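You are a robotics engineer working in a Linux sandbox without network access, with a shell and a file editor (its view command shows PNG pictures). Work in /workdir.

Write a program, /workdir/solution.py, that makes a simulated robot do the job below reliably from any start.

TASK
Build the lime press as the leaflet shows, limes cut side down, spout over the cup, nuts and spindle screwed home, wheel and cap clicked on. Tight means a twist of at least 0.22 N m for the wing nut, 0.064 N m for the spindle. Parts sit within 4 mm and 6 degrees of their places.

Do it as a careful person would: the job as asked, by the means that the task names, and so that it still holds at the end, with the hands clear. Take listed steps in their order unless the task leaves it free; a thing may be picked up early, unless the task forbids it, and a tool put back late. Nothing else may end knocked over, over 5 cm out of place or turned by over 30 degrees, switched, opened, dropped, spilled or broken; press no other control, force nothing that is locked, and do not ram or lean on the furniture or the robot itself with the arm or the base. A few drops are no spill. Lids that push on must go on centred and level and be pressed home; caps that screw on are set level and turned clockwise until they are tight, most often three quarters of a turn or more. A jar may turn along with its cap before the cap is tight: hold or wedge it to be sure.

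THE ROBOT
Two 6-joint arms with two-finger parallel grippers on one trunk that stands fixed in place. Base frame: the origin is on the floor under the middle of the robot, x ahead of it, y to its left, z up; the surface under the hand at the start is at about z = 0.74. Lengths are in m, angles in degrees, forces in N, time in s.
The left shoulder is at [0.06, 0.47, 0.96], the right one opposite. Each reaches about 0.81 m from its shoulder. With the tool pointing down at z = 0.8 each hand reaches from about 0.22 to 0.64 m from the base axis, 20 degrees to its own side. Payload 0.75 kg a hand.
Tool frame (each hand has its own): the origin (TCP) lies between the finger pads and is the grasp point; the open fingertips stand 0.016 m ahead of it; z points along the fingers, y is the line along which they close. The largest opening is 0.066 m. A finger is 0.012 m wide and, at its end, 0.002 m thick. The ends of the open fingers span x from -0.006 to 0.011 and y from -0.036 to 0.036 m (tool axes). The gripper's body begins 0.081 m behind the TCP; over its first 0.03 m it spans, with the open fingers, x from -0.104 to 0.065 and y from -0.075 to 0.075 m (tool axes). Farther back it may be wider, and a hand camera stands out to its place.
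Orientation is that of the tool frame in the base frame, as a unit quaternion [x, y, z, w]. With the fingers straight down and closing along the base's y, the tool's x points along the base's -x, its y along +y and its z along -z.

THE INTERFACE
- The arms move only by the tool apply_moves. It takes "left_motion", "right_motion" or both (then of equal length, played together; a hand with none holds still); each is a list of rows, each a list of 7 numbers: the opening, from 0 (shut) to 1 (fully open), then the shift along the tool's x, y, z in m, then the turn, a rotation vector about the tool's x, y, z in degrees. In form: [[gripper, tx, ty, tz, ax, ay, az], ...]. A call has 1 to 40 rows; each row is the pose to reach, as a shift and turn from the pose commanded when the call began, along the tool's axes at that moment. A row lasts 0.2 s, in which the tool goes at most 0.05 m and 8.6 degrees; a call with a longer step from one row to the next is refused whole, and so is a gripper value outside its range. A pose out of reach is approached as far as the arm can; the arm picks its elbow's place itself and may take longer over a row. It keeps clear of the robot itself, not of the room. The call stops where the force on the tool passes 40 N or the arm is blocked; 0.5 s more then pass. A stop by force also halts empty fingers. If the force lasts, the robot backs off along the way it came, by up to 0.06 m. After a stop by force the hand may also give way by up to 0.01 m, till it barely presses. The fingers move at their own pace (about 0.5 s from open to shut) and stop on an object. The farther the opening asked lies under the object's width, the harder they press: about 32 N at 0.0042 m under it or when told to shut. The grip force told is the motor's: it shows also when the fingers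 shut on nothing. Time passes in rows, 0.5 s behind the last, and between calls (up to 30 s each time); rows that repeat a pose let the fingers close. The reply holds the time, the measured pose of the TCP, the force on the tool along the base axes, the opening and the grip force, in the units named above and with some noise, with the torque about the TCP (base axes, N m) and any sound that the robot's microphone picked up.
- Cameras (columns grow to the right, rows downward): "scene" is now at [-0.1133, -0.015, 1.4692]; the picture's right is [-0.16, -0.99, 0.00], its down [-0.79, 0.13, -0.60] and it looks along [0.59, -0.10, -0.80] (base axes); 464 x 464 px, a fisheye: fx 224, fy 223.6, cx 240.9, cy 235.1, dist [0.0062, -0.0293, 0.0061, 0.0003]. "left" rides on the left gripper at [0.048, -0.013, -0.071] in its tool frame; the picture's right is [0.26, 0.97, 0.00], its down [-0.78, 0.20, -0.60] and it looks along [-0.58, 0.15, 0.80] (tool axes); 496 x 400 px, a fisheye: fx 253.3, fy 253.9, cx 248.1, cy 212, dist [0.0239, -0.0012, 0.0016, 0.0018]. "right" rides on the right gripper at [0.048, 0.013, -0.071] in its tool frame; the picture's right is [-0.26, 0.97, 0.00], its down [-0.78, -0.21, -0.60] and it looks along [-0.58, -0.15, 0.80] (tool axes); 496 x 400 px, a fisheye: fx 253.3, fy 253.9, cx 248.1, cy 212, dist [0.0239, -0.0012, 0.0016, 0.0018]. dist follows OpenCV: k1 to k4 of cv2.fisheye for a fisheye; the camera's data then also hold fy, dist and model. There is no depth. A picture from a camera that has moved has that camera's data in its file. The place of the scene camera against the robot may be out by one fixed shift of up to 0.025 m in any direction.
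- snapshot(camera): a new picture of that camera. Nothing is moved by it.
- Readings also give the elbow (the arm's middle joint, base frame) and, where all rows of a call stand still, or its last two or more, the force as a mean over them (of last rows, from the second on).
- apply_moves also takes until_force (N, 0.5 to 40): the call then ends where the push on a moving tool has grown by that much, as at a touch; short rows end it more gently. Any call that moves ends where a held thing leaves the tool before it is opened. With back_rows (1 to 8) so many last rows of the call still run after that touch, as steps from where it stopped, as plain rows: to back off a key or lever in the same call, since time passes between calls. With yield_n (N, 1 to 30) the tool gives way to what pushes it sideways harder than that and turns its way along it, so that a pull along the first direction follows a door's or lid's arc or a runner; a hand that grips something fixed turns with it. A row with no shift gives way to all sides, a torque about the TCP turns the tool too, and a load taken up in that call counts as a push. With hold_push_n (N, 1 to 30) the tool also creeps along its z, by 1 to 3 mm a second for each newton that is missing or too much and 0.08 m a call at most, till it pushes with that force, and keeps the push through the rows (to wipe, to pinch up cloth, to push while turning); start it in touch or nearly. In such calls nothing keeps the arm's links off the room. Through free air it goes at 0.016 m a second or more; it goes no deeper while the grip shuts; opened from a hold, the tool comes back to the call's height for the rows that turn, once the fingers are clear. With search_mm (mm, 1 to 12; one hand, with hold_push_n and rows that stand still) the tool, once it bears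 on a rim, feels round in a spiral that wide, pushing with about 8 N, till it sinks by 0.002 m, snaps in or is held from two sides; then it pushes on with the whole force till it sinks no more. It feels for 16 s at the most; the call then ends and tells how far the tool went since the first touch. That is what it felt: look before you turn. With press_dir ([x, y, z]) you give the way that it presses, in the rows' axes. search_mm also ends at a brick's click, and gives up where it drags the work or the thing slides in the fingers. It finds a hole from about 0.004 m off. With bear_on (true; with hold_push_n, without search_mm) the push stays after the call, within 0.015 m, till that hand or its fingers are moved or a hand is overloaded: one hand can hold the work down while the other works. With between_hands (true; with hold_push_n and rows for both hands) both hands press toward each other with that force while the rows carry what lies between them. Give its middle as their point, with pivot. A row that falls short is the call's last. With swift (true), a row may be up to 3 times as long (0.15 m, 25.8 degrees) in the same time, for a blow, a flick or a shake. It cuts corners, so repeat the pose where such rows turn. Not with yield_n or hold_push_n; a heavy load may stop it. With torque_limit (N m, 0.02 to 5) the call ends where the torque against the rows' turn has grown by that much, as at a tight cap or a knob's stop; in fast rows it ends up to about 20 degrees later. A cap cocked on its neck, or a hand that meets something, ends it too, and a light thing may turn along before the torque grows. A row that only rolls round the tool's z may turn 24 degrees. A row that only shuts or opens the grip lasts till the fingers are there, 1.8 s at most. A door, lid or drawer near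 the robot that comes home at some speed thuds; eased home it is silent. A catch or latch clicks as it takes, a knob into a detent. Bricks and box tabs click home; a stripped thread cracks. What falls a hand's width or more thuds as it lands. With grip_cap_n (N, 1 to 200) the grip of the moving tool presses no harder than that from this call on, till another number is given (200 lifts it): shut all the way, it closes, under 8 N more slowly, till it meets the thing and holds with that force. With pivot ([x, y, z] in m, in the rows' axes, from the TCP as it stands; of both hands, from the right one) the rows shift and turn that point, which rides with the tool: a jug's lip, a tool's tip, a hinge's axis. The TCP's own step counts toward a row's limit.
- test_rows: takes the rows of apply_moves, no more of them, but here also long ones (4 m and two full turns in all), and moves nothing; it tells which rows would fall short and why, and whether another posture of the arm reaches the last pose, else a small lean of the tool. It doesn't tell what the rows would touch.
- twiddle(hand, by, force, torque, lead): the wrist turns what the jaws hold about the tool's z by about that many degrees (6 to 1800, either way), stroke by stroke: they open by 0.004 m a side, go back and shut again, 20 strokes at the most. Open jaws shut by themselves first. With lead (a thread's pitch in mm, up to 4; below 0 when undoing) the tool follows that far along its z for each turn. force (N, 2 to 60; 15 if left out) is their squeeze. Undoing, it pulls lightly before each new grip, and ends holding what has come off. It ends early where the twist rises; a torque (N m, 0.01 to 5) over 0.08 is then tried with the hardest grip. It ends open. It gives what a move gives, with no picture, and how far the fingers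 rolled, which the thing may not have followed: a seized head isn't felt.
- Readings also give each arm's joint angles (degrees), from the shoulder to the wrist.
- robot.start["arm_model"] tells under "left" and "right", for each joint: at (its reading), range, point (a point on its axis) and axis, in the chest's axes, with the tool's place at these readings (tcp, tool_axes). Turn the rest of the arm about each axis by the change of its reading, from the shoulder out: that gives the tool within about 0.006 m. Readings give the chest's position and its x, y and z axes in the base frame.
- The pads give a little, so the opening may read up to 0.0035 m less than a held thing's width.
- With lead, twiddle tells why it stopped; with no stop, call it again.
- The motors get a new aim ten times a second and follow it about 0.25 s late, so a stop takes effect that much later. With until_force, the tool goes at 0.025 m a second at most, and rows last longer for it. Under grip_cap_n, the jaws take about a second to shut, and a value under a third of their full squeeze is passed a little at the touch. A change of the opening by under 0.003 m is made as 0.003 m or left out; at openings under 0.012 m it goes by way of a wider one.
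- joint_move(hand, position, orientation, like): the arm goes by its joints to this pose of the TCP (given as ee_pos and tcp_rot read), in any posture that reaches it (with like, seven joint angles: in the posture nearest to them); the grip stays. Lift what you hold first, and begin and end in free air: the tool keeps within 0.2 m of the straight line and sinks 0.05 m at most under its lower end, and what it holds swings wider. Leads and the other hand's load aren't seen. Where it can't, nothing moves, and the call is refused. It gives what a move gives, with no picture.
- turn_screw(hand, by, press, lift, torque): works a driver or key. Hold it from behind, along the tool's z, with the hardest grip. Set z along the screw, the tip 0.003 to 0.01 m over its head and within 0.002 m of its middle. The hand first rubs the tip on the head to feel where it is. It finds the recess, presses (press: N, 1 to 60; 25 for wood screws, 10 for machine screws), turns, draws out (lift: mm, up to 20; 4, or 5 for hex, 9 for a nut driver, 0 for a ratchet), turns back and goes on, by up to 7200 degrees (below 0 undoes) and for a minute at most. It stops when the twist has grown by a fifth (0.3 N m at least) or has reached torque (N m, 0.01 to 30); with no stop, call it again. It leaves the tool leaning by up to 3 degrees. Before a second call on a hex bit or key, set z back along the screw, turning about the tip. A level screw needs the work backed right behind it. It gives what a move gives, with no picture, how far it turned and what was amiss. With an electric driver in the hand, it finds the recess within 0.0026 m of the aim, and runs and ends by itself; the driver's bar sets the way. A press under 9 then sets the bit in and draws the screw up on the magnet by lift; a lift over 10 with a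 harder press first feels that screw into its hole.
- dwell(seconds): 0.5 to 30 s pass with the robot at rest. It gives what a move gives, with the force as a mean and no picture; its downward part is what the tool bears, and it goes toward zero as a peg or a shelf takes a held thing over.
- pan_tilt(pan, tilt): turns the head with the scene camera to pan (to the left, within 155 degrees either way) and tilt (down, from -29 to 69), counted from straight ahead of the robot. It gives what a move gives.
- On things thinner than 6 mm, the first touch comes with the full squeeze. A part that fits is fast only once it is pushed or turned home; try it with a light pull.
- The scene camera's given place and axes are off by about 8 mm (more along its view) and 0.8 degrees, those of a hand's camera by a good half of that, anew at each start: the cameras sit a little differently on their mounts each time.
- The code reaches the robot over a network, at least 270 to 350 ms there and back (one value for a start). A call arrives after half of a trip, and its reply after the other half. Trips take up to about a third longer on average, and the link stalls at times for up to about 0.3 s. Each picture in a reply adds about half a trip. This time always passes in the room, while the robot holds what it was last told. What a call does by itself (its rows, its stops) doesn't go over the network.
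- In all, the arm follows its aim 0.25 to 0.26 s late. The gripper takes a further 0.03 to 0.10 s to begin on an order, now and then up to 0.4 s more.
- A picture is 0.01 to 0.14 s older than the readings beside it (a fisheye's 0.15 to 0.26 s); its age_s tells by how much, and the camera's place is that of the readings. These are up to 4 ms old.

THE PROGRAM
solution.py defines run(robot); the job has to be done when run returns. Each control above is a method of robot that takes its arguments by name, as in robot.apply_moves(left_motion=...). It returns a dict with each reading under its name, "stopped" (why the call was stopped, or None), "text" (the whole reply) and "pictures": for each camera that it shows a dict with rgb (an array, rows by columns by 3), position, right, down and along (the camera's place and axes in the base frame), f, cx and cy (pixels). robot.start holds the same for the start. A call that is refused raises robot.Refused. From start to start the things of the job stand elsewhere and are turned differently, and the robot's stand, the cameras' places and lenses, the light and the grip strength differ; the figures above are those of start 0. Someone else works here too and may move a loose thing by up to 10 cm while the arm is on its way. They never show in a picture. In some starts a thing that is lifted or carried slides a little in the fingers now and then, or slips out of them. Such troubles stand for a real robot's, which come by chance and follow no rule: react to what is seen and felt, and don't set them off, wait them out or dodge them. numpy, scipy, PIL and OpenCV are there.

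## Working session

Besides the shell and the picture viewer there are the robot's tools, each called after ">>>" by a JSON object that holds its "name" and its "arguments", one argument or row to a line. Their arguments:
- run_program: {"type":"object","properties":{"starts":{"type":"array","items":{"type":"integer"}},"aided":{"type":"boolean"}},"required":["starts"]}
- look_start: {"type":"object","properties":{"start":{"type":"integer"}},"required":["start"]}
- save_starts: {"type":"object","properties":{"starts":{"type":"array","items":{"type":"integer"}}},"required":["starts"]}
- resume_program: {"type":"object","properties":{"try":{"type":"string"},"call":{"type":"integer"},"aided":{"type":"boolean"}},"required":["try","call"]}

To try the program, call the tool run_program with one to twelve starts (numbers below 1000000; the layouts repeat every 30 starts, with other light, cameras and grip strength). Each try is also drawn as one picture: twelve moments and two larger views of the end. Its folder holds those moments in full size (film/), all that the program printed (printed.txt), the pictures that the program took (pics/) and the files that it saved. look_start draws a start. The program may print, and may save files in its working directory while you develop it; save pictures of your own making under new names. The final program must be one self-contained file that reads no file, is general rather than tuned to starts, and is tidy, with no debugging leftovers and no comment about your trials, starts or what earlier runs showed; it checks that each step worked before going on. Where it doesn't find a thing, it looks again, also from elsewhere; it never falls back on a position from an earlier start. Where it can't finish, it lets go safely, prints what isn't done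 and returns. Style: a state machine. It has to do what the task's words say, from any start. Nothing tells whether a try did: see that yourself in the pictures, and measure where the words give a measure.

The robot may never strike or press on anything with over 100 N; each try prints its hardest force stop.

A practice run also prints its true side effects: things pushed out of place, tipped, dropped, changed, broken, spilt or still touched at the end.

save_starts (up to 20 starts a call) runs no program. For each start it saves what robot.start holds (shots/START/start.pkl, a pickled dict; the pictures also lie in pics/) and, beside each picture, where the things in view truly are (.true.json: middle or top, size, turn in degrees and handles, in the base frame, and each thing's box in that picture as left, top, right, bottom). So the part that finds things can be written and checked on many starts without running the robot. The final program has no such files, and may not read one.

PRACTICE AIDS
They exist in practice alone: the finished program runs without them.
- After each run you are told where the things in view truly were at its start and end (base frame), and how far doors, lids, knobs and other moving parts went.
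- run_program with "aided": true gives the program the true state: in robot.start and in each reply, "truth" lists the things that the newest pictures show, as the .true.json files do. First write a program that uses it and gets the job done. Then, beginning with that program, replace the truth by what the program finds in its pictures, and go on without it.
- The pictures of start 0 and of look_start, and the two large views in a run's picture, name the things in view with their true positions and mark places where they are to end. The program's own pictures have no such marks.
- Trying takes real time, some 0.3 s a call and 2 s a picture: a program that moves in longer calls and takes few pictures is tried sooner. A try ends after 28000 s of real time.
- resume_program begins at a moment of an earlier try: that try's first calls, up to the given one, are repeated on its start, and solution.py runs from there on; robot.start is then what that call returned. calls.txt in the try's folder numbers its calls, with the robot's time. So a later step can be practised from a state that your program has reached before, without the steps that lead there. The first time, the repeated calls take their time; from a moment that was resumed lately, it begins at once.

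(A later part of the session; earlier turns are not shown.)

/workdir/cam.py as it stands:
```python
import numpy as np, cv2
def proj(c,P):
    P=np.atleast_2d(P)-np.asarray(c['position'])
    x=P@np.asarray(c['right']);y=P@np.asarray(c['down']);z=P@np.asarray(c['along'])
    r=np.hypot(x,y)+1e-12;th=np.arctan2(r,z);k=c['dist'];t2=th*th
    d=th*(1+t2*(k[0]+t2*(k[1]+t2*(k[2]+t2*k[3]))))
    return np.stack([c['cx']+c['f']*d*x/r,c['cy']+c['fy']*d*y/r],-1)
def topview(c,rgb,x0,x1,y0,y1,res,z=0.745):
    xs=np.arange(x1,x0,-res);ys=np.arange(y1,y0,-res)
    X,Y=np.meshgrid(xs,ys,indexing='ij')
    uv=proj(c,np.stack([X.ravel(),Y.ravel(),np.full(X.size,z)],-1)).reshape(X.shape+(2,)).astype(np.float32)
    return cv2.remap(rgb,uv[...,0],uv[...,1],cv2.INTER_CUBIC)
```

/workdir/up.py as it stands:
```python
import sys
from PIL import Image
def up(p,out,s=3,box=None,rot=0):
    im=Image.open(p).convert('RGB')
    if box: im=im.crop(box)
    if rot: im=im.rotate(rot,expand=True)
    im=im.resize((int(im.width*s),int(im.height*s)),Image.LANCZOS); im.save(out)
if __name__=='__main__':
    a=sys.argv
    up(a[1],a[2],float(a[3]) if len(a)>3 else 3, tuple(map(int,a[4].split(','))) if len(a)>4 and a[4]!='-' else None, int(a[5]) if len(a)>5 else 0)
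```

View /workdir/tmp/m1.png

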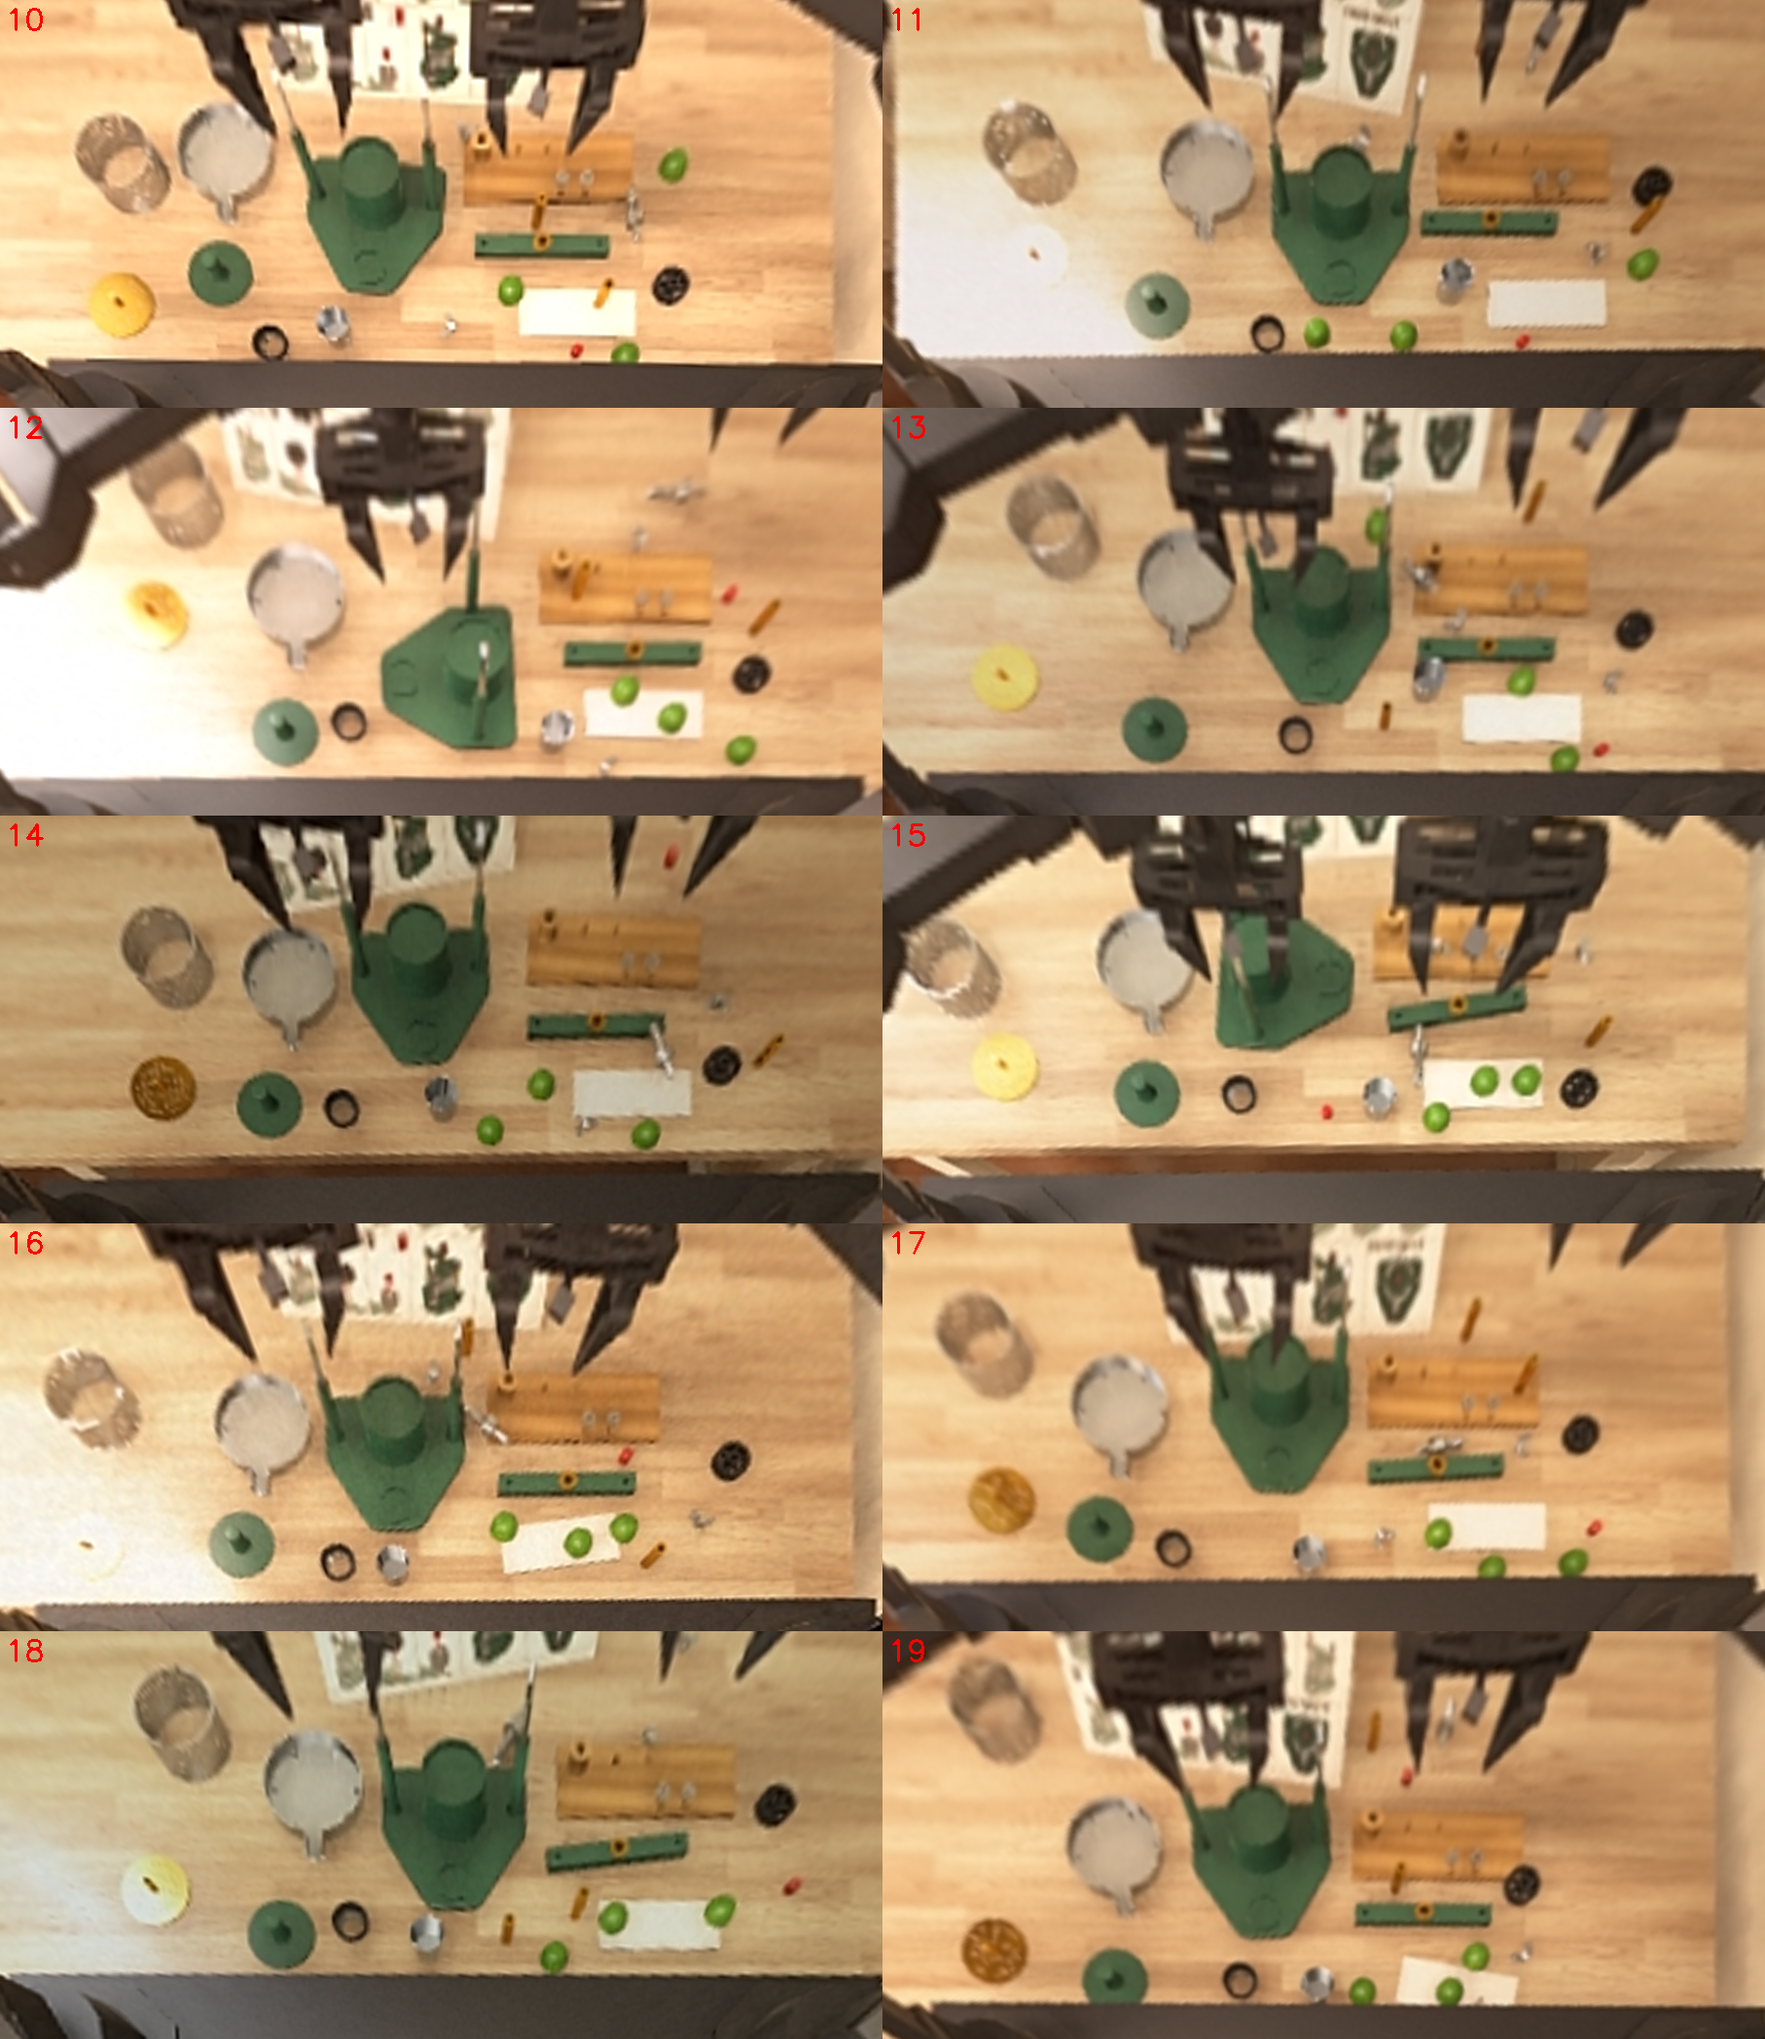

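View /workdir/tmp/m2.png

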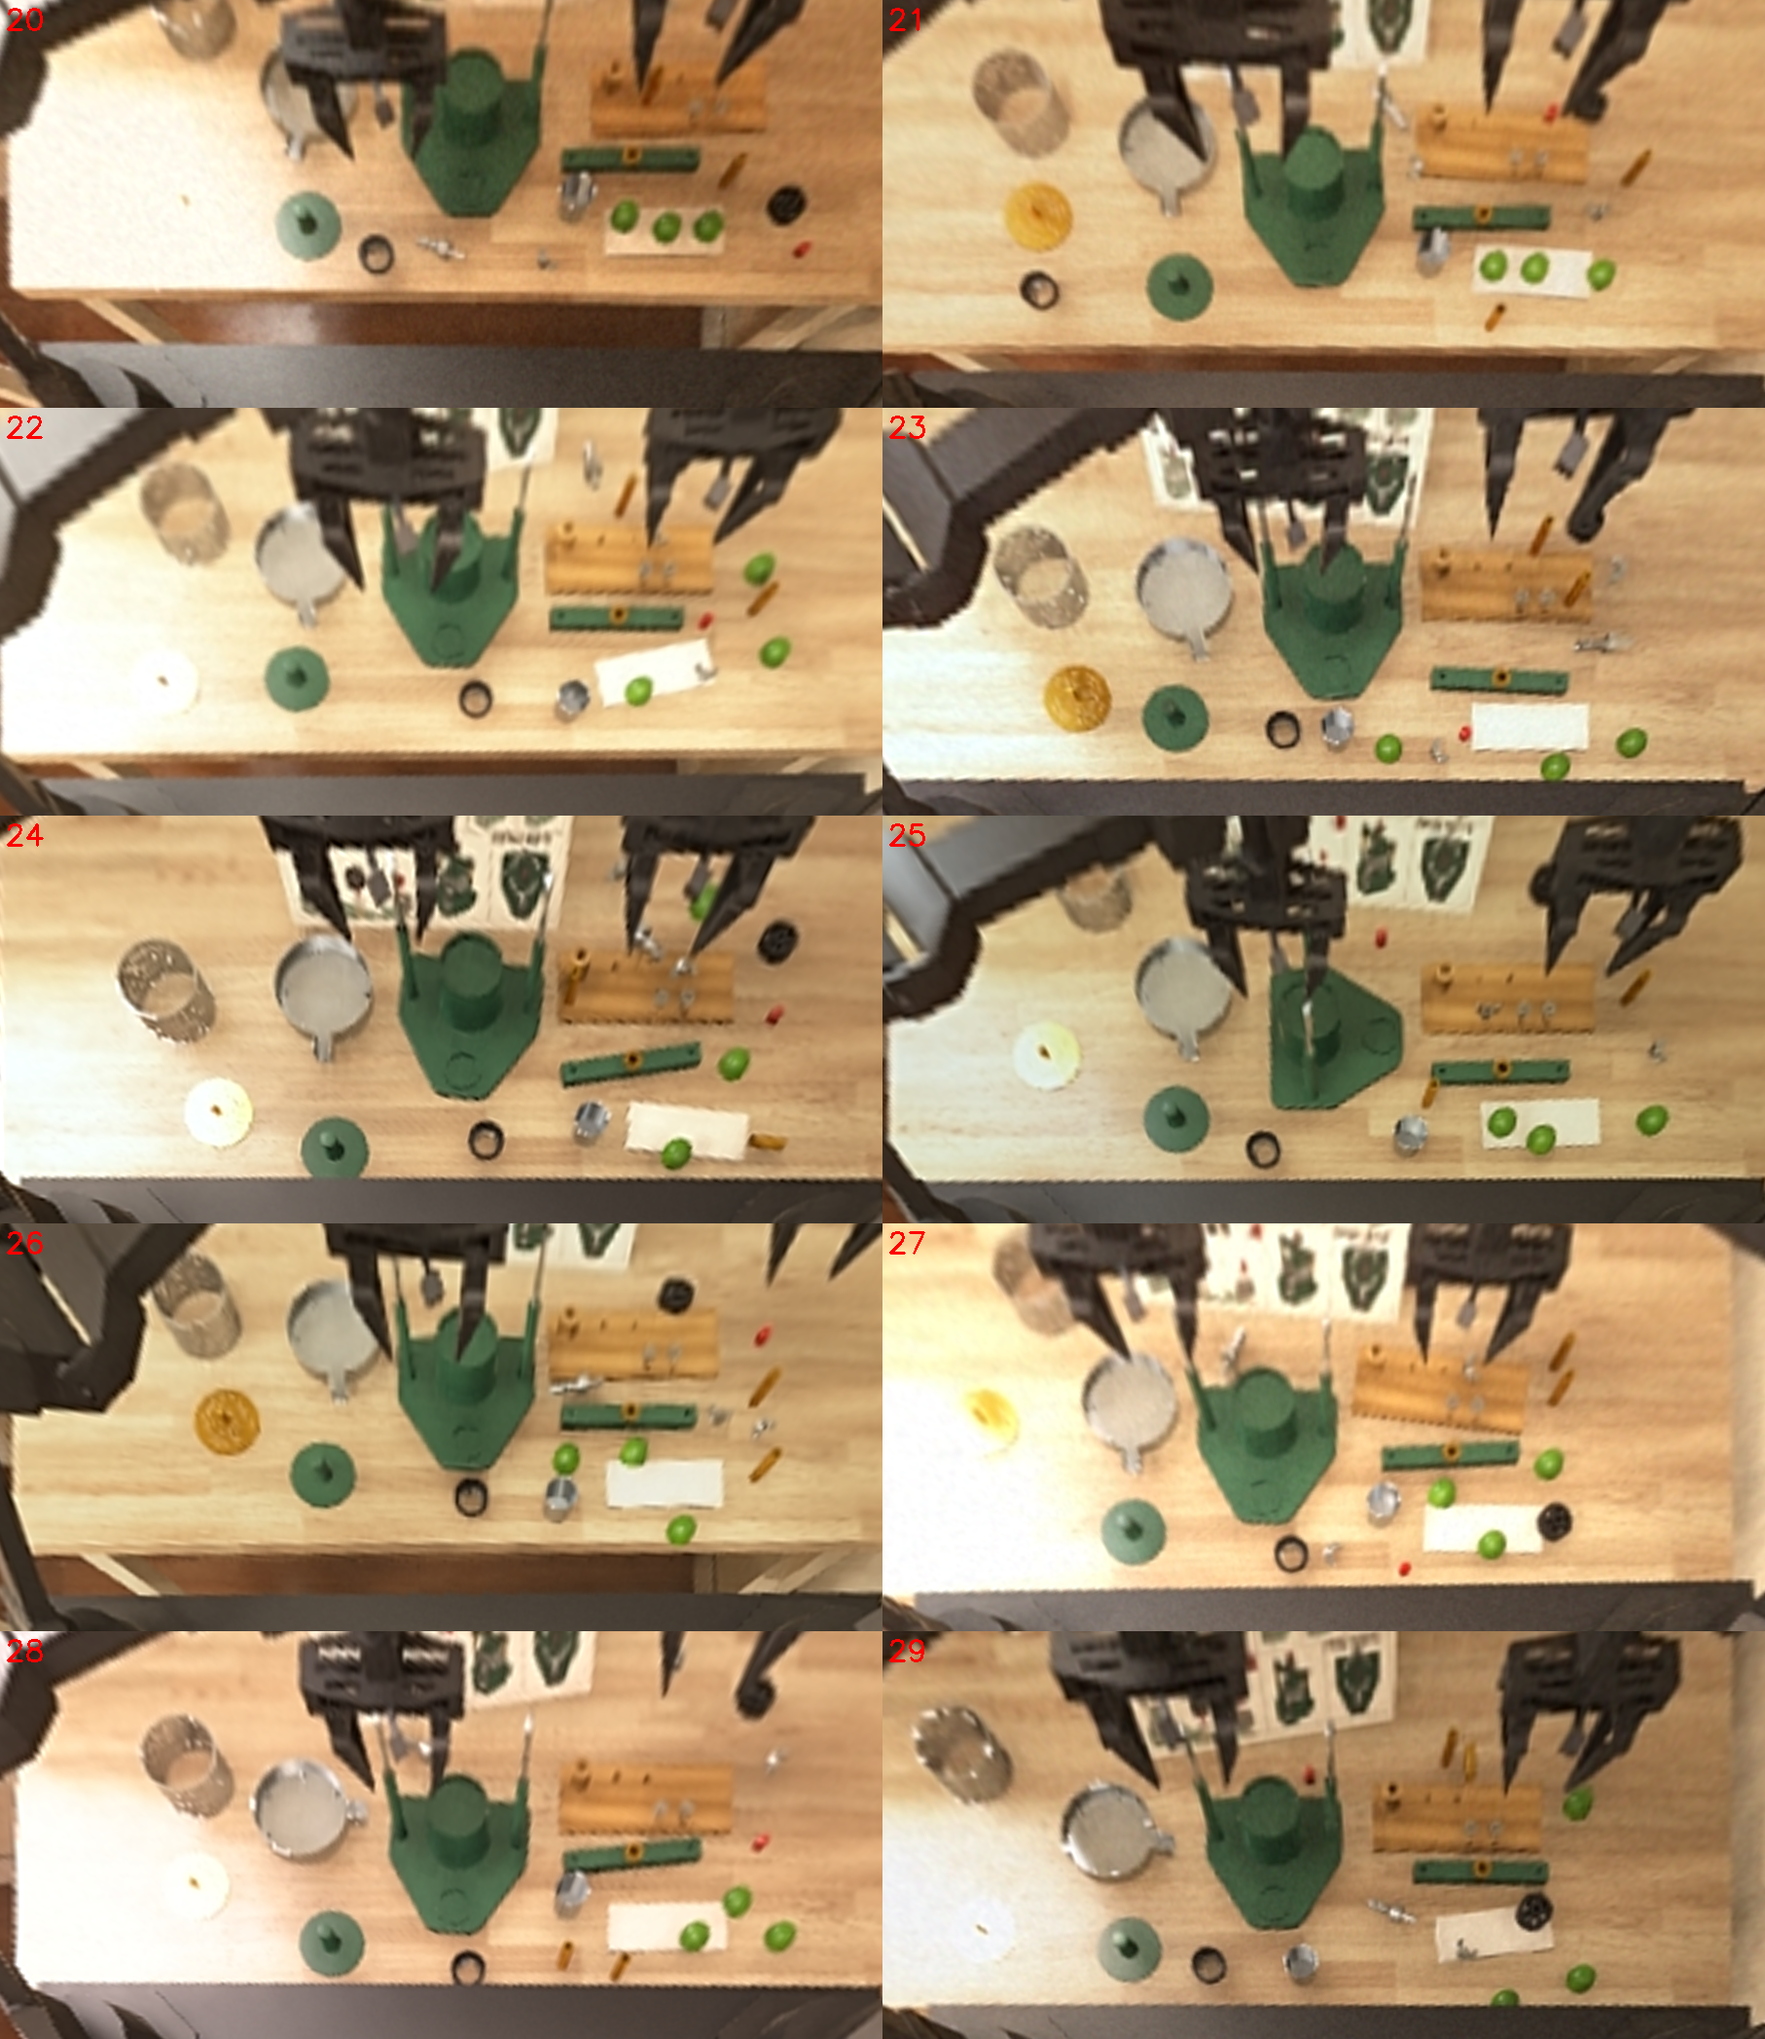

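```bash
cd /workdir; cat > solution.py <<'E'
import numpy as np, time, os, pickle, sys
from scipy.spatial.transform import Rotation as Rot
def run(robot):
    print(os.getcwd(), os.listdir('.'), sys.version, os.cpu_count())
    print(os.path.exists('/workdir/cam.py'))
    print([a for a in dir(robot) if not a.startswith('_')])
    cmd={h:(np.array(robot.start[h+'_ee_pos']),Rot.from_quat(robot.start[h+'_tcp_rot'])) for h in ('left','right')}
    def go(h,p,R,g=1.0):
        p0,R0=cmd[h]
        d=R0.inv().apply(np.array(p)-p0); w=(R0.inv()*R).as_rotvec(degrees=True)
        n=int(max(1,np.ceil(np.linalg.norm(d)/0.04),np.ceil(np.linalg.norm(w)/8)))
        rows=[[g,*(d*(i+1)/n),*(w*(i+1)/n)] for i in range(n)]
        rows=[[float(x) for x in r] for r in rows]
        t=time.time()
        r=robot.apply_moves(**{h+'_motion':rows})
        cmd[h]=(np.array(p),R)
        print('go',h,np.round(p,4),n,'real',round(time.time()-t,2),list(r['pictures']),np.round(np.array(r[h+'_ee_pos'])-p,4), np.round((Rot.from_quat(r[h+'_tcp_rot'])*R.inv()).as_rotvec(degrees=True),2))
        return r
    D=Rot.from_quat([0,1,0,0])
    def Rd(yaw=0,pitch=0): return Rot.from_euler('z',yaw,degrees=True)*Rot.from_euler('y',-pitch,degrees=True)*D
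    r=go('right',[0.35,-0.4,1.05],Rd())
    print(r['text']); print(r.keys()); print(r.get('truth'))
    r=robot.snapshot(camera='right'); print(r['text']); print(r.keys()); print(r.get('truth'))
    for y,z,x in [(0.17,0.99,0.55),(0.07,0.99,0.55),(-0.02,0.99,0.55),(-0.02,0.91,0.55),(0.07,0.91,0.55),(0.17,0.91,0.55)][:3]:
        r=go('left',[x,y,z],Rd(-15,20))
        t=time.time()
        r=robot.snapshot(camera='left'); print('snap',time.time()-t,r['clock'])
    r=robot.test_rows(left_motion=[[1,0,0,0.9,0,0,0]]); print(r)
    r=robot.dwell(seconds=1); print(r['text'])
E
```

```text
(no output)
```

>>> {"name": "run_program", "arguments": {
  "starts": [0],
  "aided": true
}}

```text
start 0: the program crashed; ended at 5 s after 4 calls; force stops 0; side effects: none; picture: runs/004_start0/film.png
truly, at the start (base frame, m): screw press base middle [0.397, 0.083, 0.837], turned -88.0 degrees; juice cup middle [0.22, -0.076, 0.76], turned 32.0 degrees; pip strainer middle [0.262, 0.252, 0.751], turned -103.0 degrees; juice pan middle [0.433, 0.302, 0.754], turned -85.0 degrees; slotted press ring middle [0.464, 0.468, 0.765], turned 86.0 degrees; brass sieve middle [0.311, 0.543, 0.752], turned -69.0 degrees; lime half middle [0.226, 0.108, 0.753], turned 24.0 degrees; lime half middle [0.223, -0.21, 0.761], turned 65.0 degrees; lime half middle [0.446, -0.39, 0.753], turned 23.0 degrees; press plate middle [0.237, 0.391, 0.759], turned -97.0 degrees; crossbar middle [0.365, -0.211, 0.75], turned -90.0 degrees; brass sleeve middle [0.54, 0.011, 0.765], turned 100.0 degrees; washer middle [0.447, -0.22, 0.757], turned -90.0 degrees; brass sleeve middle [0.316, -0.175, 0.765], turned 30.0 degrees; washer middle [0.447, -0.26, 0.757], turned -90.0 degrees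; wing nut middle [0.369, -0.455, 0.748], turned -150.0 degrees
truly, at the end (base frame, m): screw press base middle [0.397, 0.083, 0.837], turned -88.0 degrees; juice cup middle [0.22, -0.076, 0.76], turned 32.0 degrees; pip strainer middle [0.262, 0.252, 0.751], turned -103.0 degrees; juice pan middle [0.433, 0.302, 0.754], turned -85.0 degrees; slotted press ring middle [0.464, 0.468, 0.765], turned 86.0 degrees; brass sieve middle [0.311, 0.543, 0.752], turned -69.0 degrees; lime half middle [0.226, 0.108, 0.753], turned 24.0 degrees; lime half middle [0.223, -0.21, 0.761], turned 65.0 degrees; lime half middle [0.446, -0.39, 0.753], turned 23.0 degrees; press plate middle [0.237, 0.391, 0.759], turned -97.0 degrees; crossbar middle [0.365, -0.211, 0.75], turned -90.0 degrees; brass sleeve middle [0.54, 0.011, 0.765], turned 100.0 degrees; washer middle [0.447, -0.22, 0.757], turned -90.0 degrees; brass sleeve middle [0.316, -0.175, 0.765], turned 30.0 degrees; washer middle [0.447, -0.26, 0.757], turned -90.0 degrees; wing nut middle [0.369, -0.455, 0.748], turned -150.0 degrees
 'centre': [0.262, 0.252, 0.751], 'size': [0.056, 0.053, 0.023], 'yaw': -103.0, 'tilt': 0, 'foot_top_z': [0.74, 0.763]}, {'name': 'juice pan', 'centre': [0.433, 0.302, 0.754], 'size': [0.152, 0.179, 0.028], 'yaw': -85.0, 'tilt': 0, 'foot_top_z': [0.74, 0.768]}, {'name': 'slotted press ring', 'centre': [0.464, 0.468, 0.765], 'size': [0.119, 0.117, 0.05], 'yaw': 86.0, 'tilt': 0, 'foot_top_z': [0.74, 0.79]}, {'name': 'brass sieve', 'centre': [0.311, 0.543, 0.752], 'size': [0.107, 0.107, 0.024], 'yaw': -69.0, 'tilt': 0, 'foot_top_z': [0.74, 0.764]}, {'name': 'lime half', 'centre': [0.226, 0.108, 0.753], 'size': [0.046, 0.046, 0.026], 'yaw': 24.0, 'tilt': 0, 'foot_top_z': [0.74, 0.766]}, {'name':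 'lime half', 'centre': [0.223, -0.21, 0.761], 'size': [0.046, 0.046, 0.026], 'yaw': 65.0, 'tilt': 0, 'foot_top_z': [0.748, 0.774]}, {'name': 'lime half', 'centre': [0.446, -0.39, 0.753], 'size': [0.046, 0.046, 0.026], 'yaw': 23.0, 'tilt': 0, 'foot_top_z': [0.74, 0.766]}, {'name': 'press plate', 'centre': [0.237, 0.391, 0.759], 'size': [0.108, 0.108, 0.039], 'yaw': -97.0, 'tilt': 0, 'foot_top_z': [0.74, 0.779]}, {'name': 'crossbar', 'centre': [0.365, -0.211, 0.75], 'size': [0.22, 0.03, 0.02], 'yaw': -90.0, 'tilt': 0, 'foot_top_z': [0.74, 0.76]}, {'name': 'brass sleeve', 'centre': [0.54, 0.011, 0.765], 'size': [0.018, 0.018, 0.05], 'yaw': 100.0, 'tilt': 0, 'foot_top_z': [0.74, 0.79]}, {'name': 'washer', 'centre': [0.447, -0.22, 0.757], 'size': [0.021, 0.021, 0.003], 'yaw': -90.0, 'tilt': 0, 'foot_top_z': [0.756, 0.759]}, {'name': 'brass sleeve', 'centre': [0.316, -0.175, 0.765], 'size': [0.018, 0.018, 0.05], 'yaw': 30.0, 'tilt': 0, 'foot_top_z': [0.74, 0.79]}, {'name': 'washer', 'centre': [0.447, -0.26, 0.757], 'size': [0.021, 0.021, 0.003], 'yaw': -90.0, 'tilt': 0, 'foot_top_z': [0.756, 0.759]}, {'name': 'wing nut', 'centre': [0.369, -0.455, 0.748], 'size': [0.04, 0.017, 0.023], 'yaw': -150.0, 'tilt': 90, 'foot_top_z': [0.74, 0.757]}]
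go left [0.55 0.17 0.99] 6 real 0.45 [] [-0.0021  0.0035  0.0013] [-0.13  0.86  0.49]
Traceback (most recent call last):
  File "solution.py", line 27, in run
    r=robot.snapshot(camera='left'); print('snap',time.time()-t,r['clock'])
                                                                ~^^^^^^^^^
KeyError: 'clock'
```

```bash
cd /workdir; ls -R runs/004_start0; cut -c1-700 runs/004_start0/printed.txt; cat runs/004_start0/calls.txt
```

```text
runs/004_start0:
calls.txt
film
film.png
pics
printed.txt
solution.py

runs/004_start0/film:
00_0s.png
01_0s.png
02_0s.png
03_0s.png
04_0s.png
05_0s.png
06_5s.png
07_5s.png
08_5s.png
09_5s.png
10_5s.png
11_5s.png

runs/004_start0/pics:
000_left.json
000_left.png
000_right.json
000_right.png
000_scene.json
000_scene.png
002_right.json
002_right.png
004_left.json
004_left.png
/workdir/runs/004_start0 ['.link', 'solution.py', 'printed.txt', 'pics'] 3.13.15 (main, Aug  5 2026, 12:25:43) [GCC 15.3.0] 2
True
['Refused', 'start']
go right [ 0.35 -0.4   1.05] 5 real 0.4 [] [-0.0004  0.     -0.0017] [0.23 0.69 0.  ]
clock: 1.8
left_ee_pos: [0.337, 0.1061, 1.0488]
left_tcp_rot: [0.002, 1.0, 0.007, -0.005]
left_contact_force: [3.5, -3.4, 2.3]
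left_moment: [0.14, 0.09, 0.01]
left_opening: 0.066
left_grip_force: 0.0
left_joint angles: [52.8, 20.8, 0.0, 63.6, 0.0, 96.6, 52.5]
left_elbow: [0.1581, 0.3411, 1.219]
right_ee_pos: [0.3496, -0.4, 1.0483]
right_tcp_rot: [0.0, 1.0, 0.002, -0.006]
right_contact_force: [7.6, 1.8, 3.7]
right_moment: [-0.1, 0.17, 0.01]
right_opening: 0.066
right_grip_force: 0.1
right_joint angles: [13.3, -11.0, 0.0, 104.4, 0.4, 87.3, 13.3]
right_elbow: [0.0608, -0.4702, 1.2661]
right joints allow a turn about the tool's z of: [160.0, -180.0]
chest position: [0.0, 0.0001, 0.9601]
chest axes: [[1.0, 0.0, 0.0], [0.0, 1.0, 0.0], [0.0, 0.0, 1.0]]
head pan, tilt: [-9.2, 53.4]
dict_keys(['stopped', 'text', 'clock', 'left_ee_pos', 'left_tcp_rot', 'left_contact_force', 'left_moment', 'left_opening', 'left_grip_force', 'left_joint angles', 'left_elbow', 'right_ee_pos', 'right_tcp_rot', 'right_contact_force', 'right_moment', 'right_opening', 'right_grip_force', 'right_joint angles', 'right_elbow', "right joints allow a turn about the tool's z of", 'chest position', 'chest axes', 'head pan, tilt', 'truth', 'pictures'])
[{'name': 'screw press base', 'centre': [0.397, 0.083, 0.837], 'size': [0.226, 0.216, 0.195], 'yaw': -88.0, 'tilt': 0, 'foot_top_z': [0.74, 0.935]}, {'name': 'juice cup', 'centre': [0.22, -0.076, 0.76], 'size': [0.052, 0.051, 0.04], 'yaw': 32.0, 'tilt': 0, 'foot_top_z': [0.74, 0.78]}, {'name': 'pip strainer', 'centre': [0.262, 0.252, 0.751], 'size': [0.056, 0.053, 0.023], 'yaw': -103.0, 'tilt': 0, 'foot_top_z': [0.74, 0.763]}, {'name': 'juice pan', 'centre': [0.433, 0.302, 0.754], 'size': [0.152, 0.179, 0.028], 'yaw': -85.0, 'tilt': 0, 'foot_top_z': [0.74, 0.768]}, {'name': 'slotted press ring', 'centre': [0.464, 0.468, 0.765], 'size': [0.119, 0.117, 0.05], 'yaw': 86.0, 'tilt': 0, 'foot_top_
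taken
dict_keys(['stopped', 'text', 'taken', 'truth', 'pictures'])
[{'name': 'screw press base', 'centre': [0.397, 0.083, 0.837], 'size': [0.226, 0.216, 0.195], 'yaw': -88.0, 'tilt': 0, 'foot_top_z': [0.74, 0.935]}, {'name': 'juice cup', 'centre': [0.22, -0.076, 0.76], 'size': [0.052, 0.051, 0.04], 'yaw': 32.0, 'tilt': 0, 'foot_top_z': [0.74, 0.78]}, {'name': 'pip strainer', 'centre': [0.262, 0.252, 0.751], 'size': [0.056, 0.053, 0.023], 'yaw': -103.0, 'tilt': 0, 'foot_top_z': [0.74, 0.763]}, {'name': 'juice pan', 'centre': [0.433, 0.302, 0.754], 'size': [0.152, 0.179, 0.028], 'yaw': -85.0, 'tilt': 0, 'foot_top_z': [0.74, 0.768]}, {'name': 'slotted press ring', 'centre': [0.464, 0.468, 0.765], 'size': [0.119, 0.117, 0.05], 'yaw': 86.0, 'tilt': 0, 'foot_top_
go left [0.55 0.17 0.99] 6 real 0.45 [] [-0.0021  0.0035  0.0013] [-0.13  0.86  0.49]
Traceback (most recent call last):
  File "solution.py", line 27, in run
    r=robot.snapshot(camera='left'); print('snap',time.time()-t,r['clock'])
                                                                ~^^^^^^^^^
KeyError: 'clock'
1 1.8 s apply_moves
2 2.1 s snapshot
3 4.3 s apply_moves
4 4.5 s snapshot
```

```bash
cd /workdir; python3 up.py runs/004_start0/pics/004_left.png tmp/a.png 3 - 180
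```

```text
(no output)
```

View /workdir/tmp/a.png

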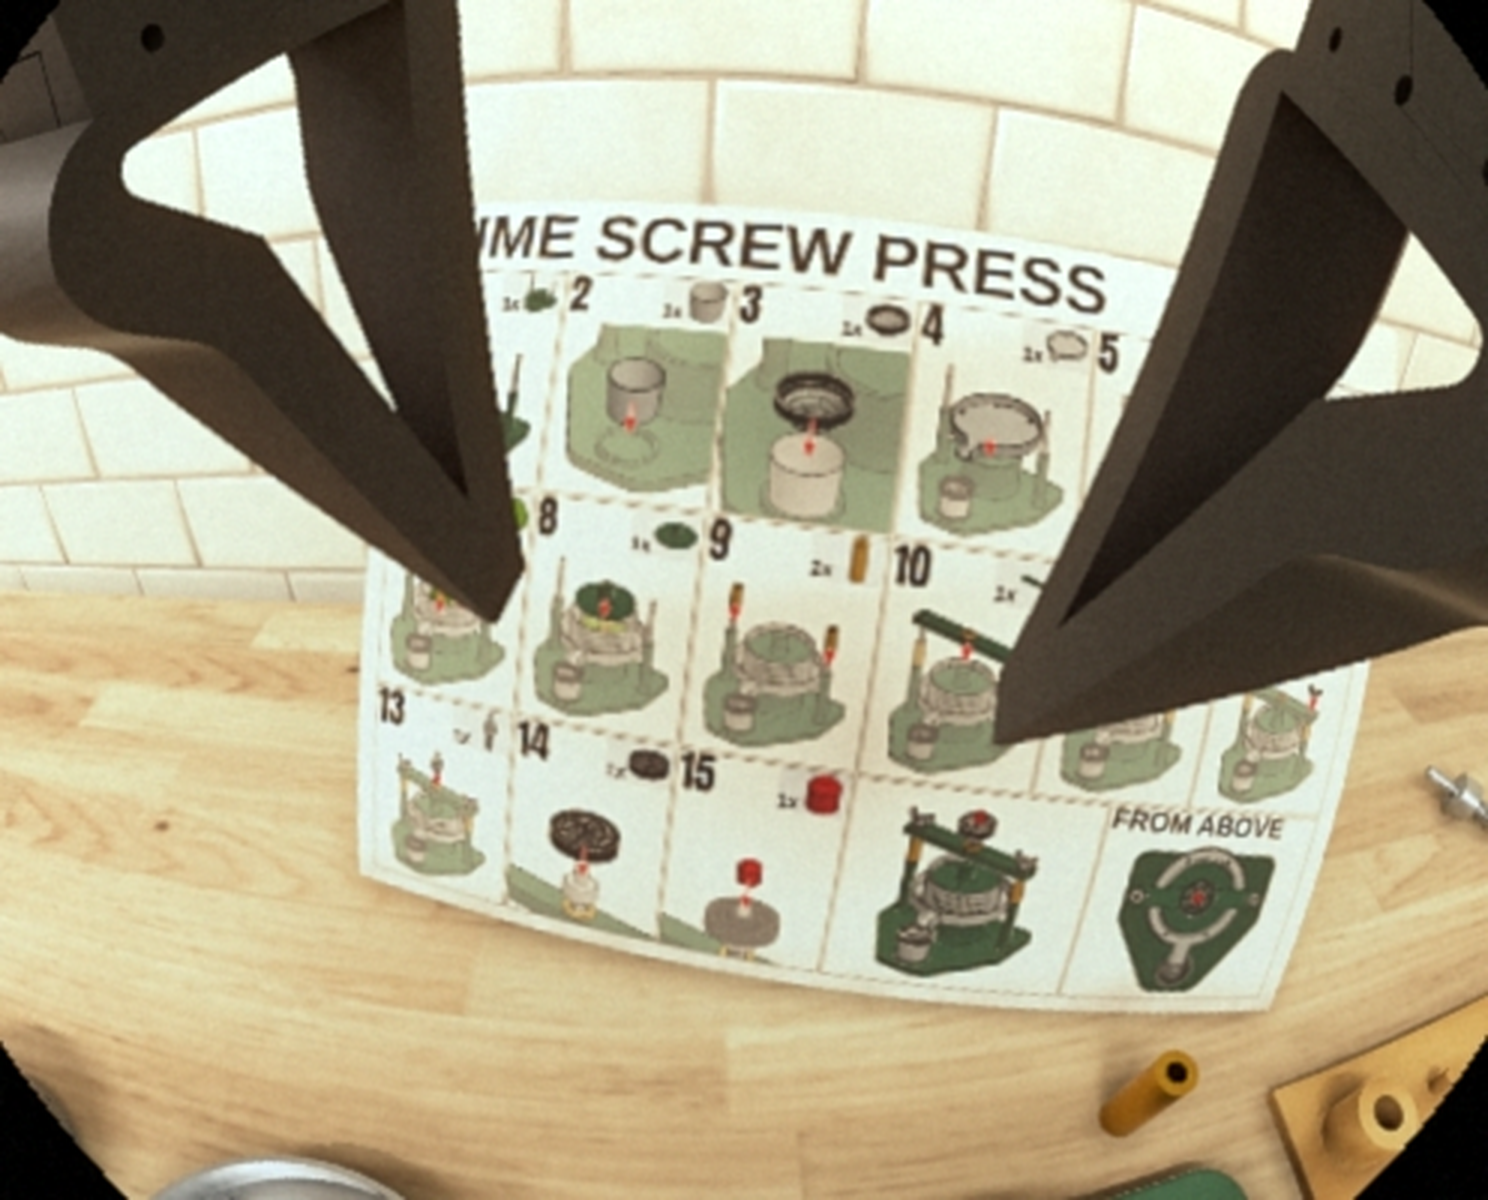

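```bash
cd /workdir; pip list 2>/dev/null; which gcc g++ cc clang; lscpu | grep -E "Model name|Flags" | cut -c1-900; python3 - <<'E'
import pickle,numpy as np
from scipy.spatial.transform import Rotation as Rot
np.set_printoptions(precision=4,suppress=True,linewidth=150)
for s in [0,1,2,3]:
  d=pickle.load(open(f'shots/{s}/start.pkl','rb'))
  print(d['chest position'],d['head pan, tilt'],d['left_opening'],d['right_opening'])
  for c,p in d['pictures'].items(): print(c,p['rgb'].shape,p['f'],p['fy'],p['cx'],p['cy'],p['dist'],p['position'])
  for h in ('left','right'):
    m=d['arm_model'][h]
    P=np.array(m['point']);A=np.array(m['axis']);q=np.radians(m['at']);tcp=np.array(m['tcp']);T=np.array(m['tool_axes']).T
    for j in range(7):
        if j==2: continue
        R=Rot.from_rotvec(-q[j]*A[j]/np.linalg.norm(A[j])).as_matrix();o=P[j].copy()
        P[j:]=(P[j:]-o)@R.T+o;A[j:]=A[j:]@R.T;tcp=R@(tcp-o)+o;T=R@T
    if s<2: print(h,m['at']);print(np.hstack([P,A]));print(tcp,'\n',T)
    R=Rot.from_quat(d[h+'_tcp_rot']).as_matrix();p=d['pictures'][h]
    print(h,'cam',R.T@(p['position']-d[h+'_ee_pos']),R.T@p['right'],R.T@p['along'])
E
```

```text
[0.0, 0.0001, 0.9601] [-9.2, 53.4] 0.066 0.066
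scene (464, 464, 3) 224.0 223.6 240.9 235.1 [ 0.0062 -0.0293  0.0061  0.0003] [-0.1133 -0.015   1.4692]
right (400, 496, 3) 253.3 253.9 248.1 212.0 [ 0.0239 -0.0012  0.0016  0.0018] [ 0.2991 -0.2173  1.1202]
left (400, 496, 3) 253.3 253.9 248.1 212.0 [ 0.0239 -0.0012  0.0016  0.0018] [0.2895 0.0929 1.1198]
left [52.76, 20.81, 0.0, 63.57, -0.04, 96.64, 52.5]
[[ 0.06    0.47   -0.0481  0.      0.     -1.    ]
 [ 0.06    0.47   -0.      0.0001  1.     -0.    ]
 [ 0.06    0.47   -0.      0.      0.      0.    ]
 [ 0.1196  0.47    0.3     0.0001  1.     -0.    ]
 [ 0.1197  0.47    0.5    -0.     -0.0001 -1.    ]
 [ 0.1197  0.47    0.6     0.0001  1.      0.    ]
 [ 0.1197  0.4701  0.7047 -0.0001  0.     -1.    ]]
[0.1196 0.47   0.7997] 
 [[ 1.      0.0009 -0.0007]
 [-0.0009  1.     -0.    ]
 [ 0.0006  0.0001  1.    ]]
left cam [ 0.0481 -0.0123 -0.0707] [ 0.2549  0.967  -0.0007] [-0.5761  0.1524  0.803 ]
right [39.69, 3.3, 0.0, 88.07, 0.01, 89.41, 39.56]
[[ 0.06   -0.47   -0.048   0.      0.      1.    ]
 [ 0.06   -0.47    0.      0.      1.     -0.    ]
 [ 0.06   -0.47    0.      0.      0.      0.    ]
 [ 0.1195 -0.47    0.3     0.      1.     -0.    ]
 [ 0.1195 -0.47    0.5001  0.0001  0.0001  1.    ]
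 [ 0.1195 -0.47    0.6    -0.      1.     -0.    ]
 [ 0.1195 -0.47    0.7048  0.     -0.      1.    ]]
[ 0.1194 -0.47    0.7997] 
 [[ 1.     -0.0009 -0.0008]
 [ 0.0008  1.     -0.    ]
 [ 0.0008  0.0001  1.    ]]
right cam [ 0.0493  0.0135 -0.0706] [-0.2581  0.9661  0.0004] [-0.5769 -0.1545  0.8021]
[0.0002, -0.0001, 0.9602] [11.3, 58.6] 0.0659 0.0659
scene (464, 464, 3) 224.0 223.6 240.9 235.1 [ 0.0062 -0.0293  0.0061  0.0003] [-0.122   0.0169  1.4609]
right (400, 496, 3) 253.3 253.9 248.1 212.0 [ 0.0239 -0.0012  0.0016  0.0018] [ 0.2962 -0.2245  1.1167]
left (400, 496, 3) 253.3 253.9 248.1 212.0 [ 0.0239 -0.0012  0.0016  0.0018] [0.2387 0.0227 1.1133]
left [62.46, 28.71, 0.0, 52.15, 0.04, 100.13, 62.15]
[[ 0.06    0.47   -0.048   0.      0.     -1.    ]
 [ 0.06    0.47    0.      0.0001  1.     -0.    ]
 [ 0.06    0.47    0.      0.      0.      0.    ]
 [ 0.1196  0.47    0.3     0.0001  1.      0.    ]
 [ 0.1195  0.47    0.5    -0.     -0.0001 -1.    ]
 [ 0.1195  0.47    0.6    -0.      1.      0.    ]
 [ 0.1194  0.47    0.7048  0.      0.0001 -1.    ]]
[0.1193 0.47   0.7998] 
 [[ 1.      0.0009 -0.0008]
 [-0.0008  1.     -0.0001]
 [ 0.0009  0.0001  1.    ]]
left cam [ 0.0477 -0.0126 -0.0708] [0.2572 0.9663 0.0015] [-0.5761  0.1522  0.8032]
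right [39.28, 1.66, 0.0, 90.77, 0.05, 88.39, 39.16]
[[ 0.06   -0.47   -0.0481  0.      0.      1.    ]
 [ 0.06   -0.47    0.      0.      1.     -0.    ]
 [ 0.06   -0.47    0.      0.      0.      0.    ]
 [ 0.1196 -0.47    0.3     0.      1.      0.    ]
 [ 0.1195 -0.47    0.5     0.     -0.      1.    ]
 [ 0.1195 -0.47    0.5999  0.      1.      0.    ]
 [ 0.1195 -0.47    0.7046  0.0001 -0.      1.    ]]
[ 0.1194 -0.47    0.7996] 
 [[ 1.     -0.0007 -0.0007]
 [ 0.0007  1.     -0.    ]
 [ 0.0007 -0.0001  1.    ]]
right cam [ 0.0469  0.0137 -0.0706] [-0.2568  0.9664  0.0012] [-0.5768 -0.1542  0.8021]
[-0.0001, 0.0, 0.9598] [6.2, 62.4] 0.066 0.066
scene (464, 464, 3) 224.0 223.6 240.9 235.1 [ 0.0062 -0.0293  0.0061  0.0003] [-0.1272  0.0088  1.4554]
right (400, 496, 3) 253.3 253.9 248.1 212.0 [ 0.0239 -0.0012  0.0016  0.0018] [ 0.2696 -0.1453  1.1016]
left (400, 496, 3) 253.3 253.9 248.1 212.0 [ 0.0239 -0.0012  0.0016  0.0018] [0.2792 0.1212 1.1204]
left cam [ 0.0481 -0.0131 -0.0705] [ 0.257   0.9665 -0.001 ] [-0.576   0.1539  0.8028]
right cam [ 0.0469  0.0118 -0.071 ] [-0.2573  0.9663  0.0012] [-0.5759 -0.1543  0.8029]
[-0.0001, -0.0001, 0.9601] [9.7, 36.4] 0.0659 0.0659
scene (464, 464, 3) 224.0 223.6 240.9 235.1 [ 0.0062 -0.0293  0.0061  0.0003] [-0.0928  0.0194  1.5005]
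right (400, 496, 3) 253.3 253.9 248.1 212.0 [ 0.0239 -0.0012  0.0016  0.0018] [ 0.2693 -0.1475  1.1062]
left (400, 496, 3) 253.3 253.9 248.1 212.0 [ 0.0239 -0.0012  0.0016  0.0018] [0.2171 0.103  1.1419]
left cam [ 0.0483 -0.0121 -0.0705] [0.2555 0.9668 0.0009] [-0.577   0.1518  0.8025]
right cam [ 0.0463  0.0108 -0.0681] [-0.2561  0.9666  0.0016] [-0.5767 -0.1542  0.8021]which: no gcc in (/usr/local/sbin:/usr/local/bin:/usr/sbin:/usr/bin:/sbin:/bin)
which: no g++ in (/usr/local/sbin:/usr/local/bin:/usr/sbin:/usr/bin:/sbin:/bin)
which: no cc in (/usr/local/sbin:/usr/local/bin:/usr/sbin:/usr/bin:/sbin:/bin)
which: no clang in (/usr/local/sbin:/usr/local/bin:/usr/sbin:/usr/bin:/sbin:/bin)
bash: lscpu: command not found
```

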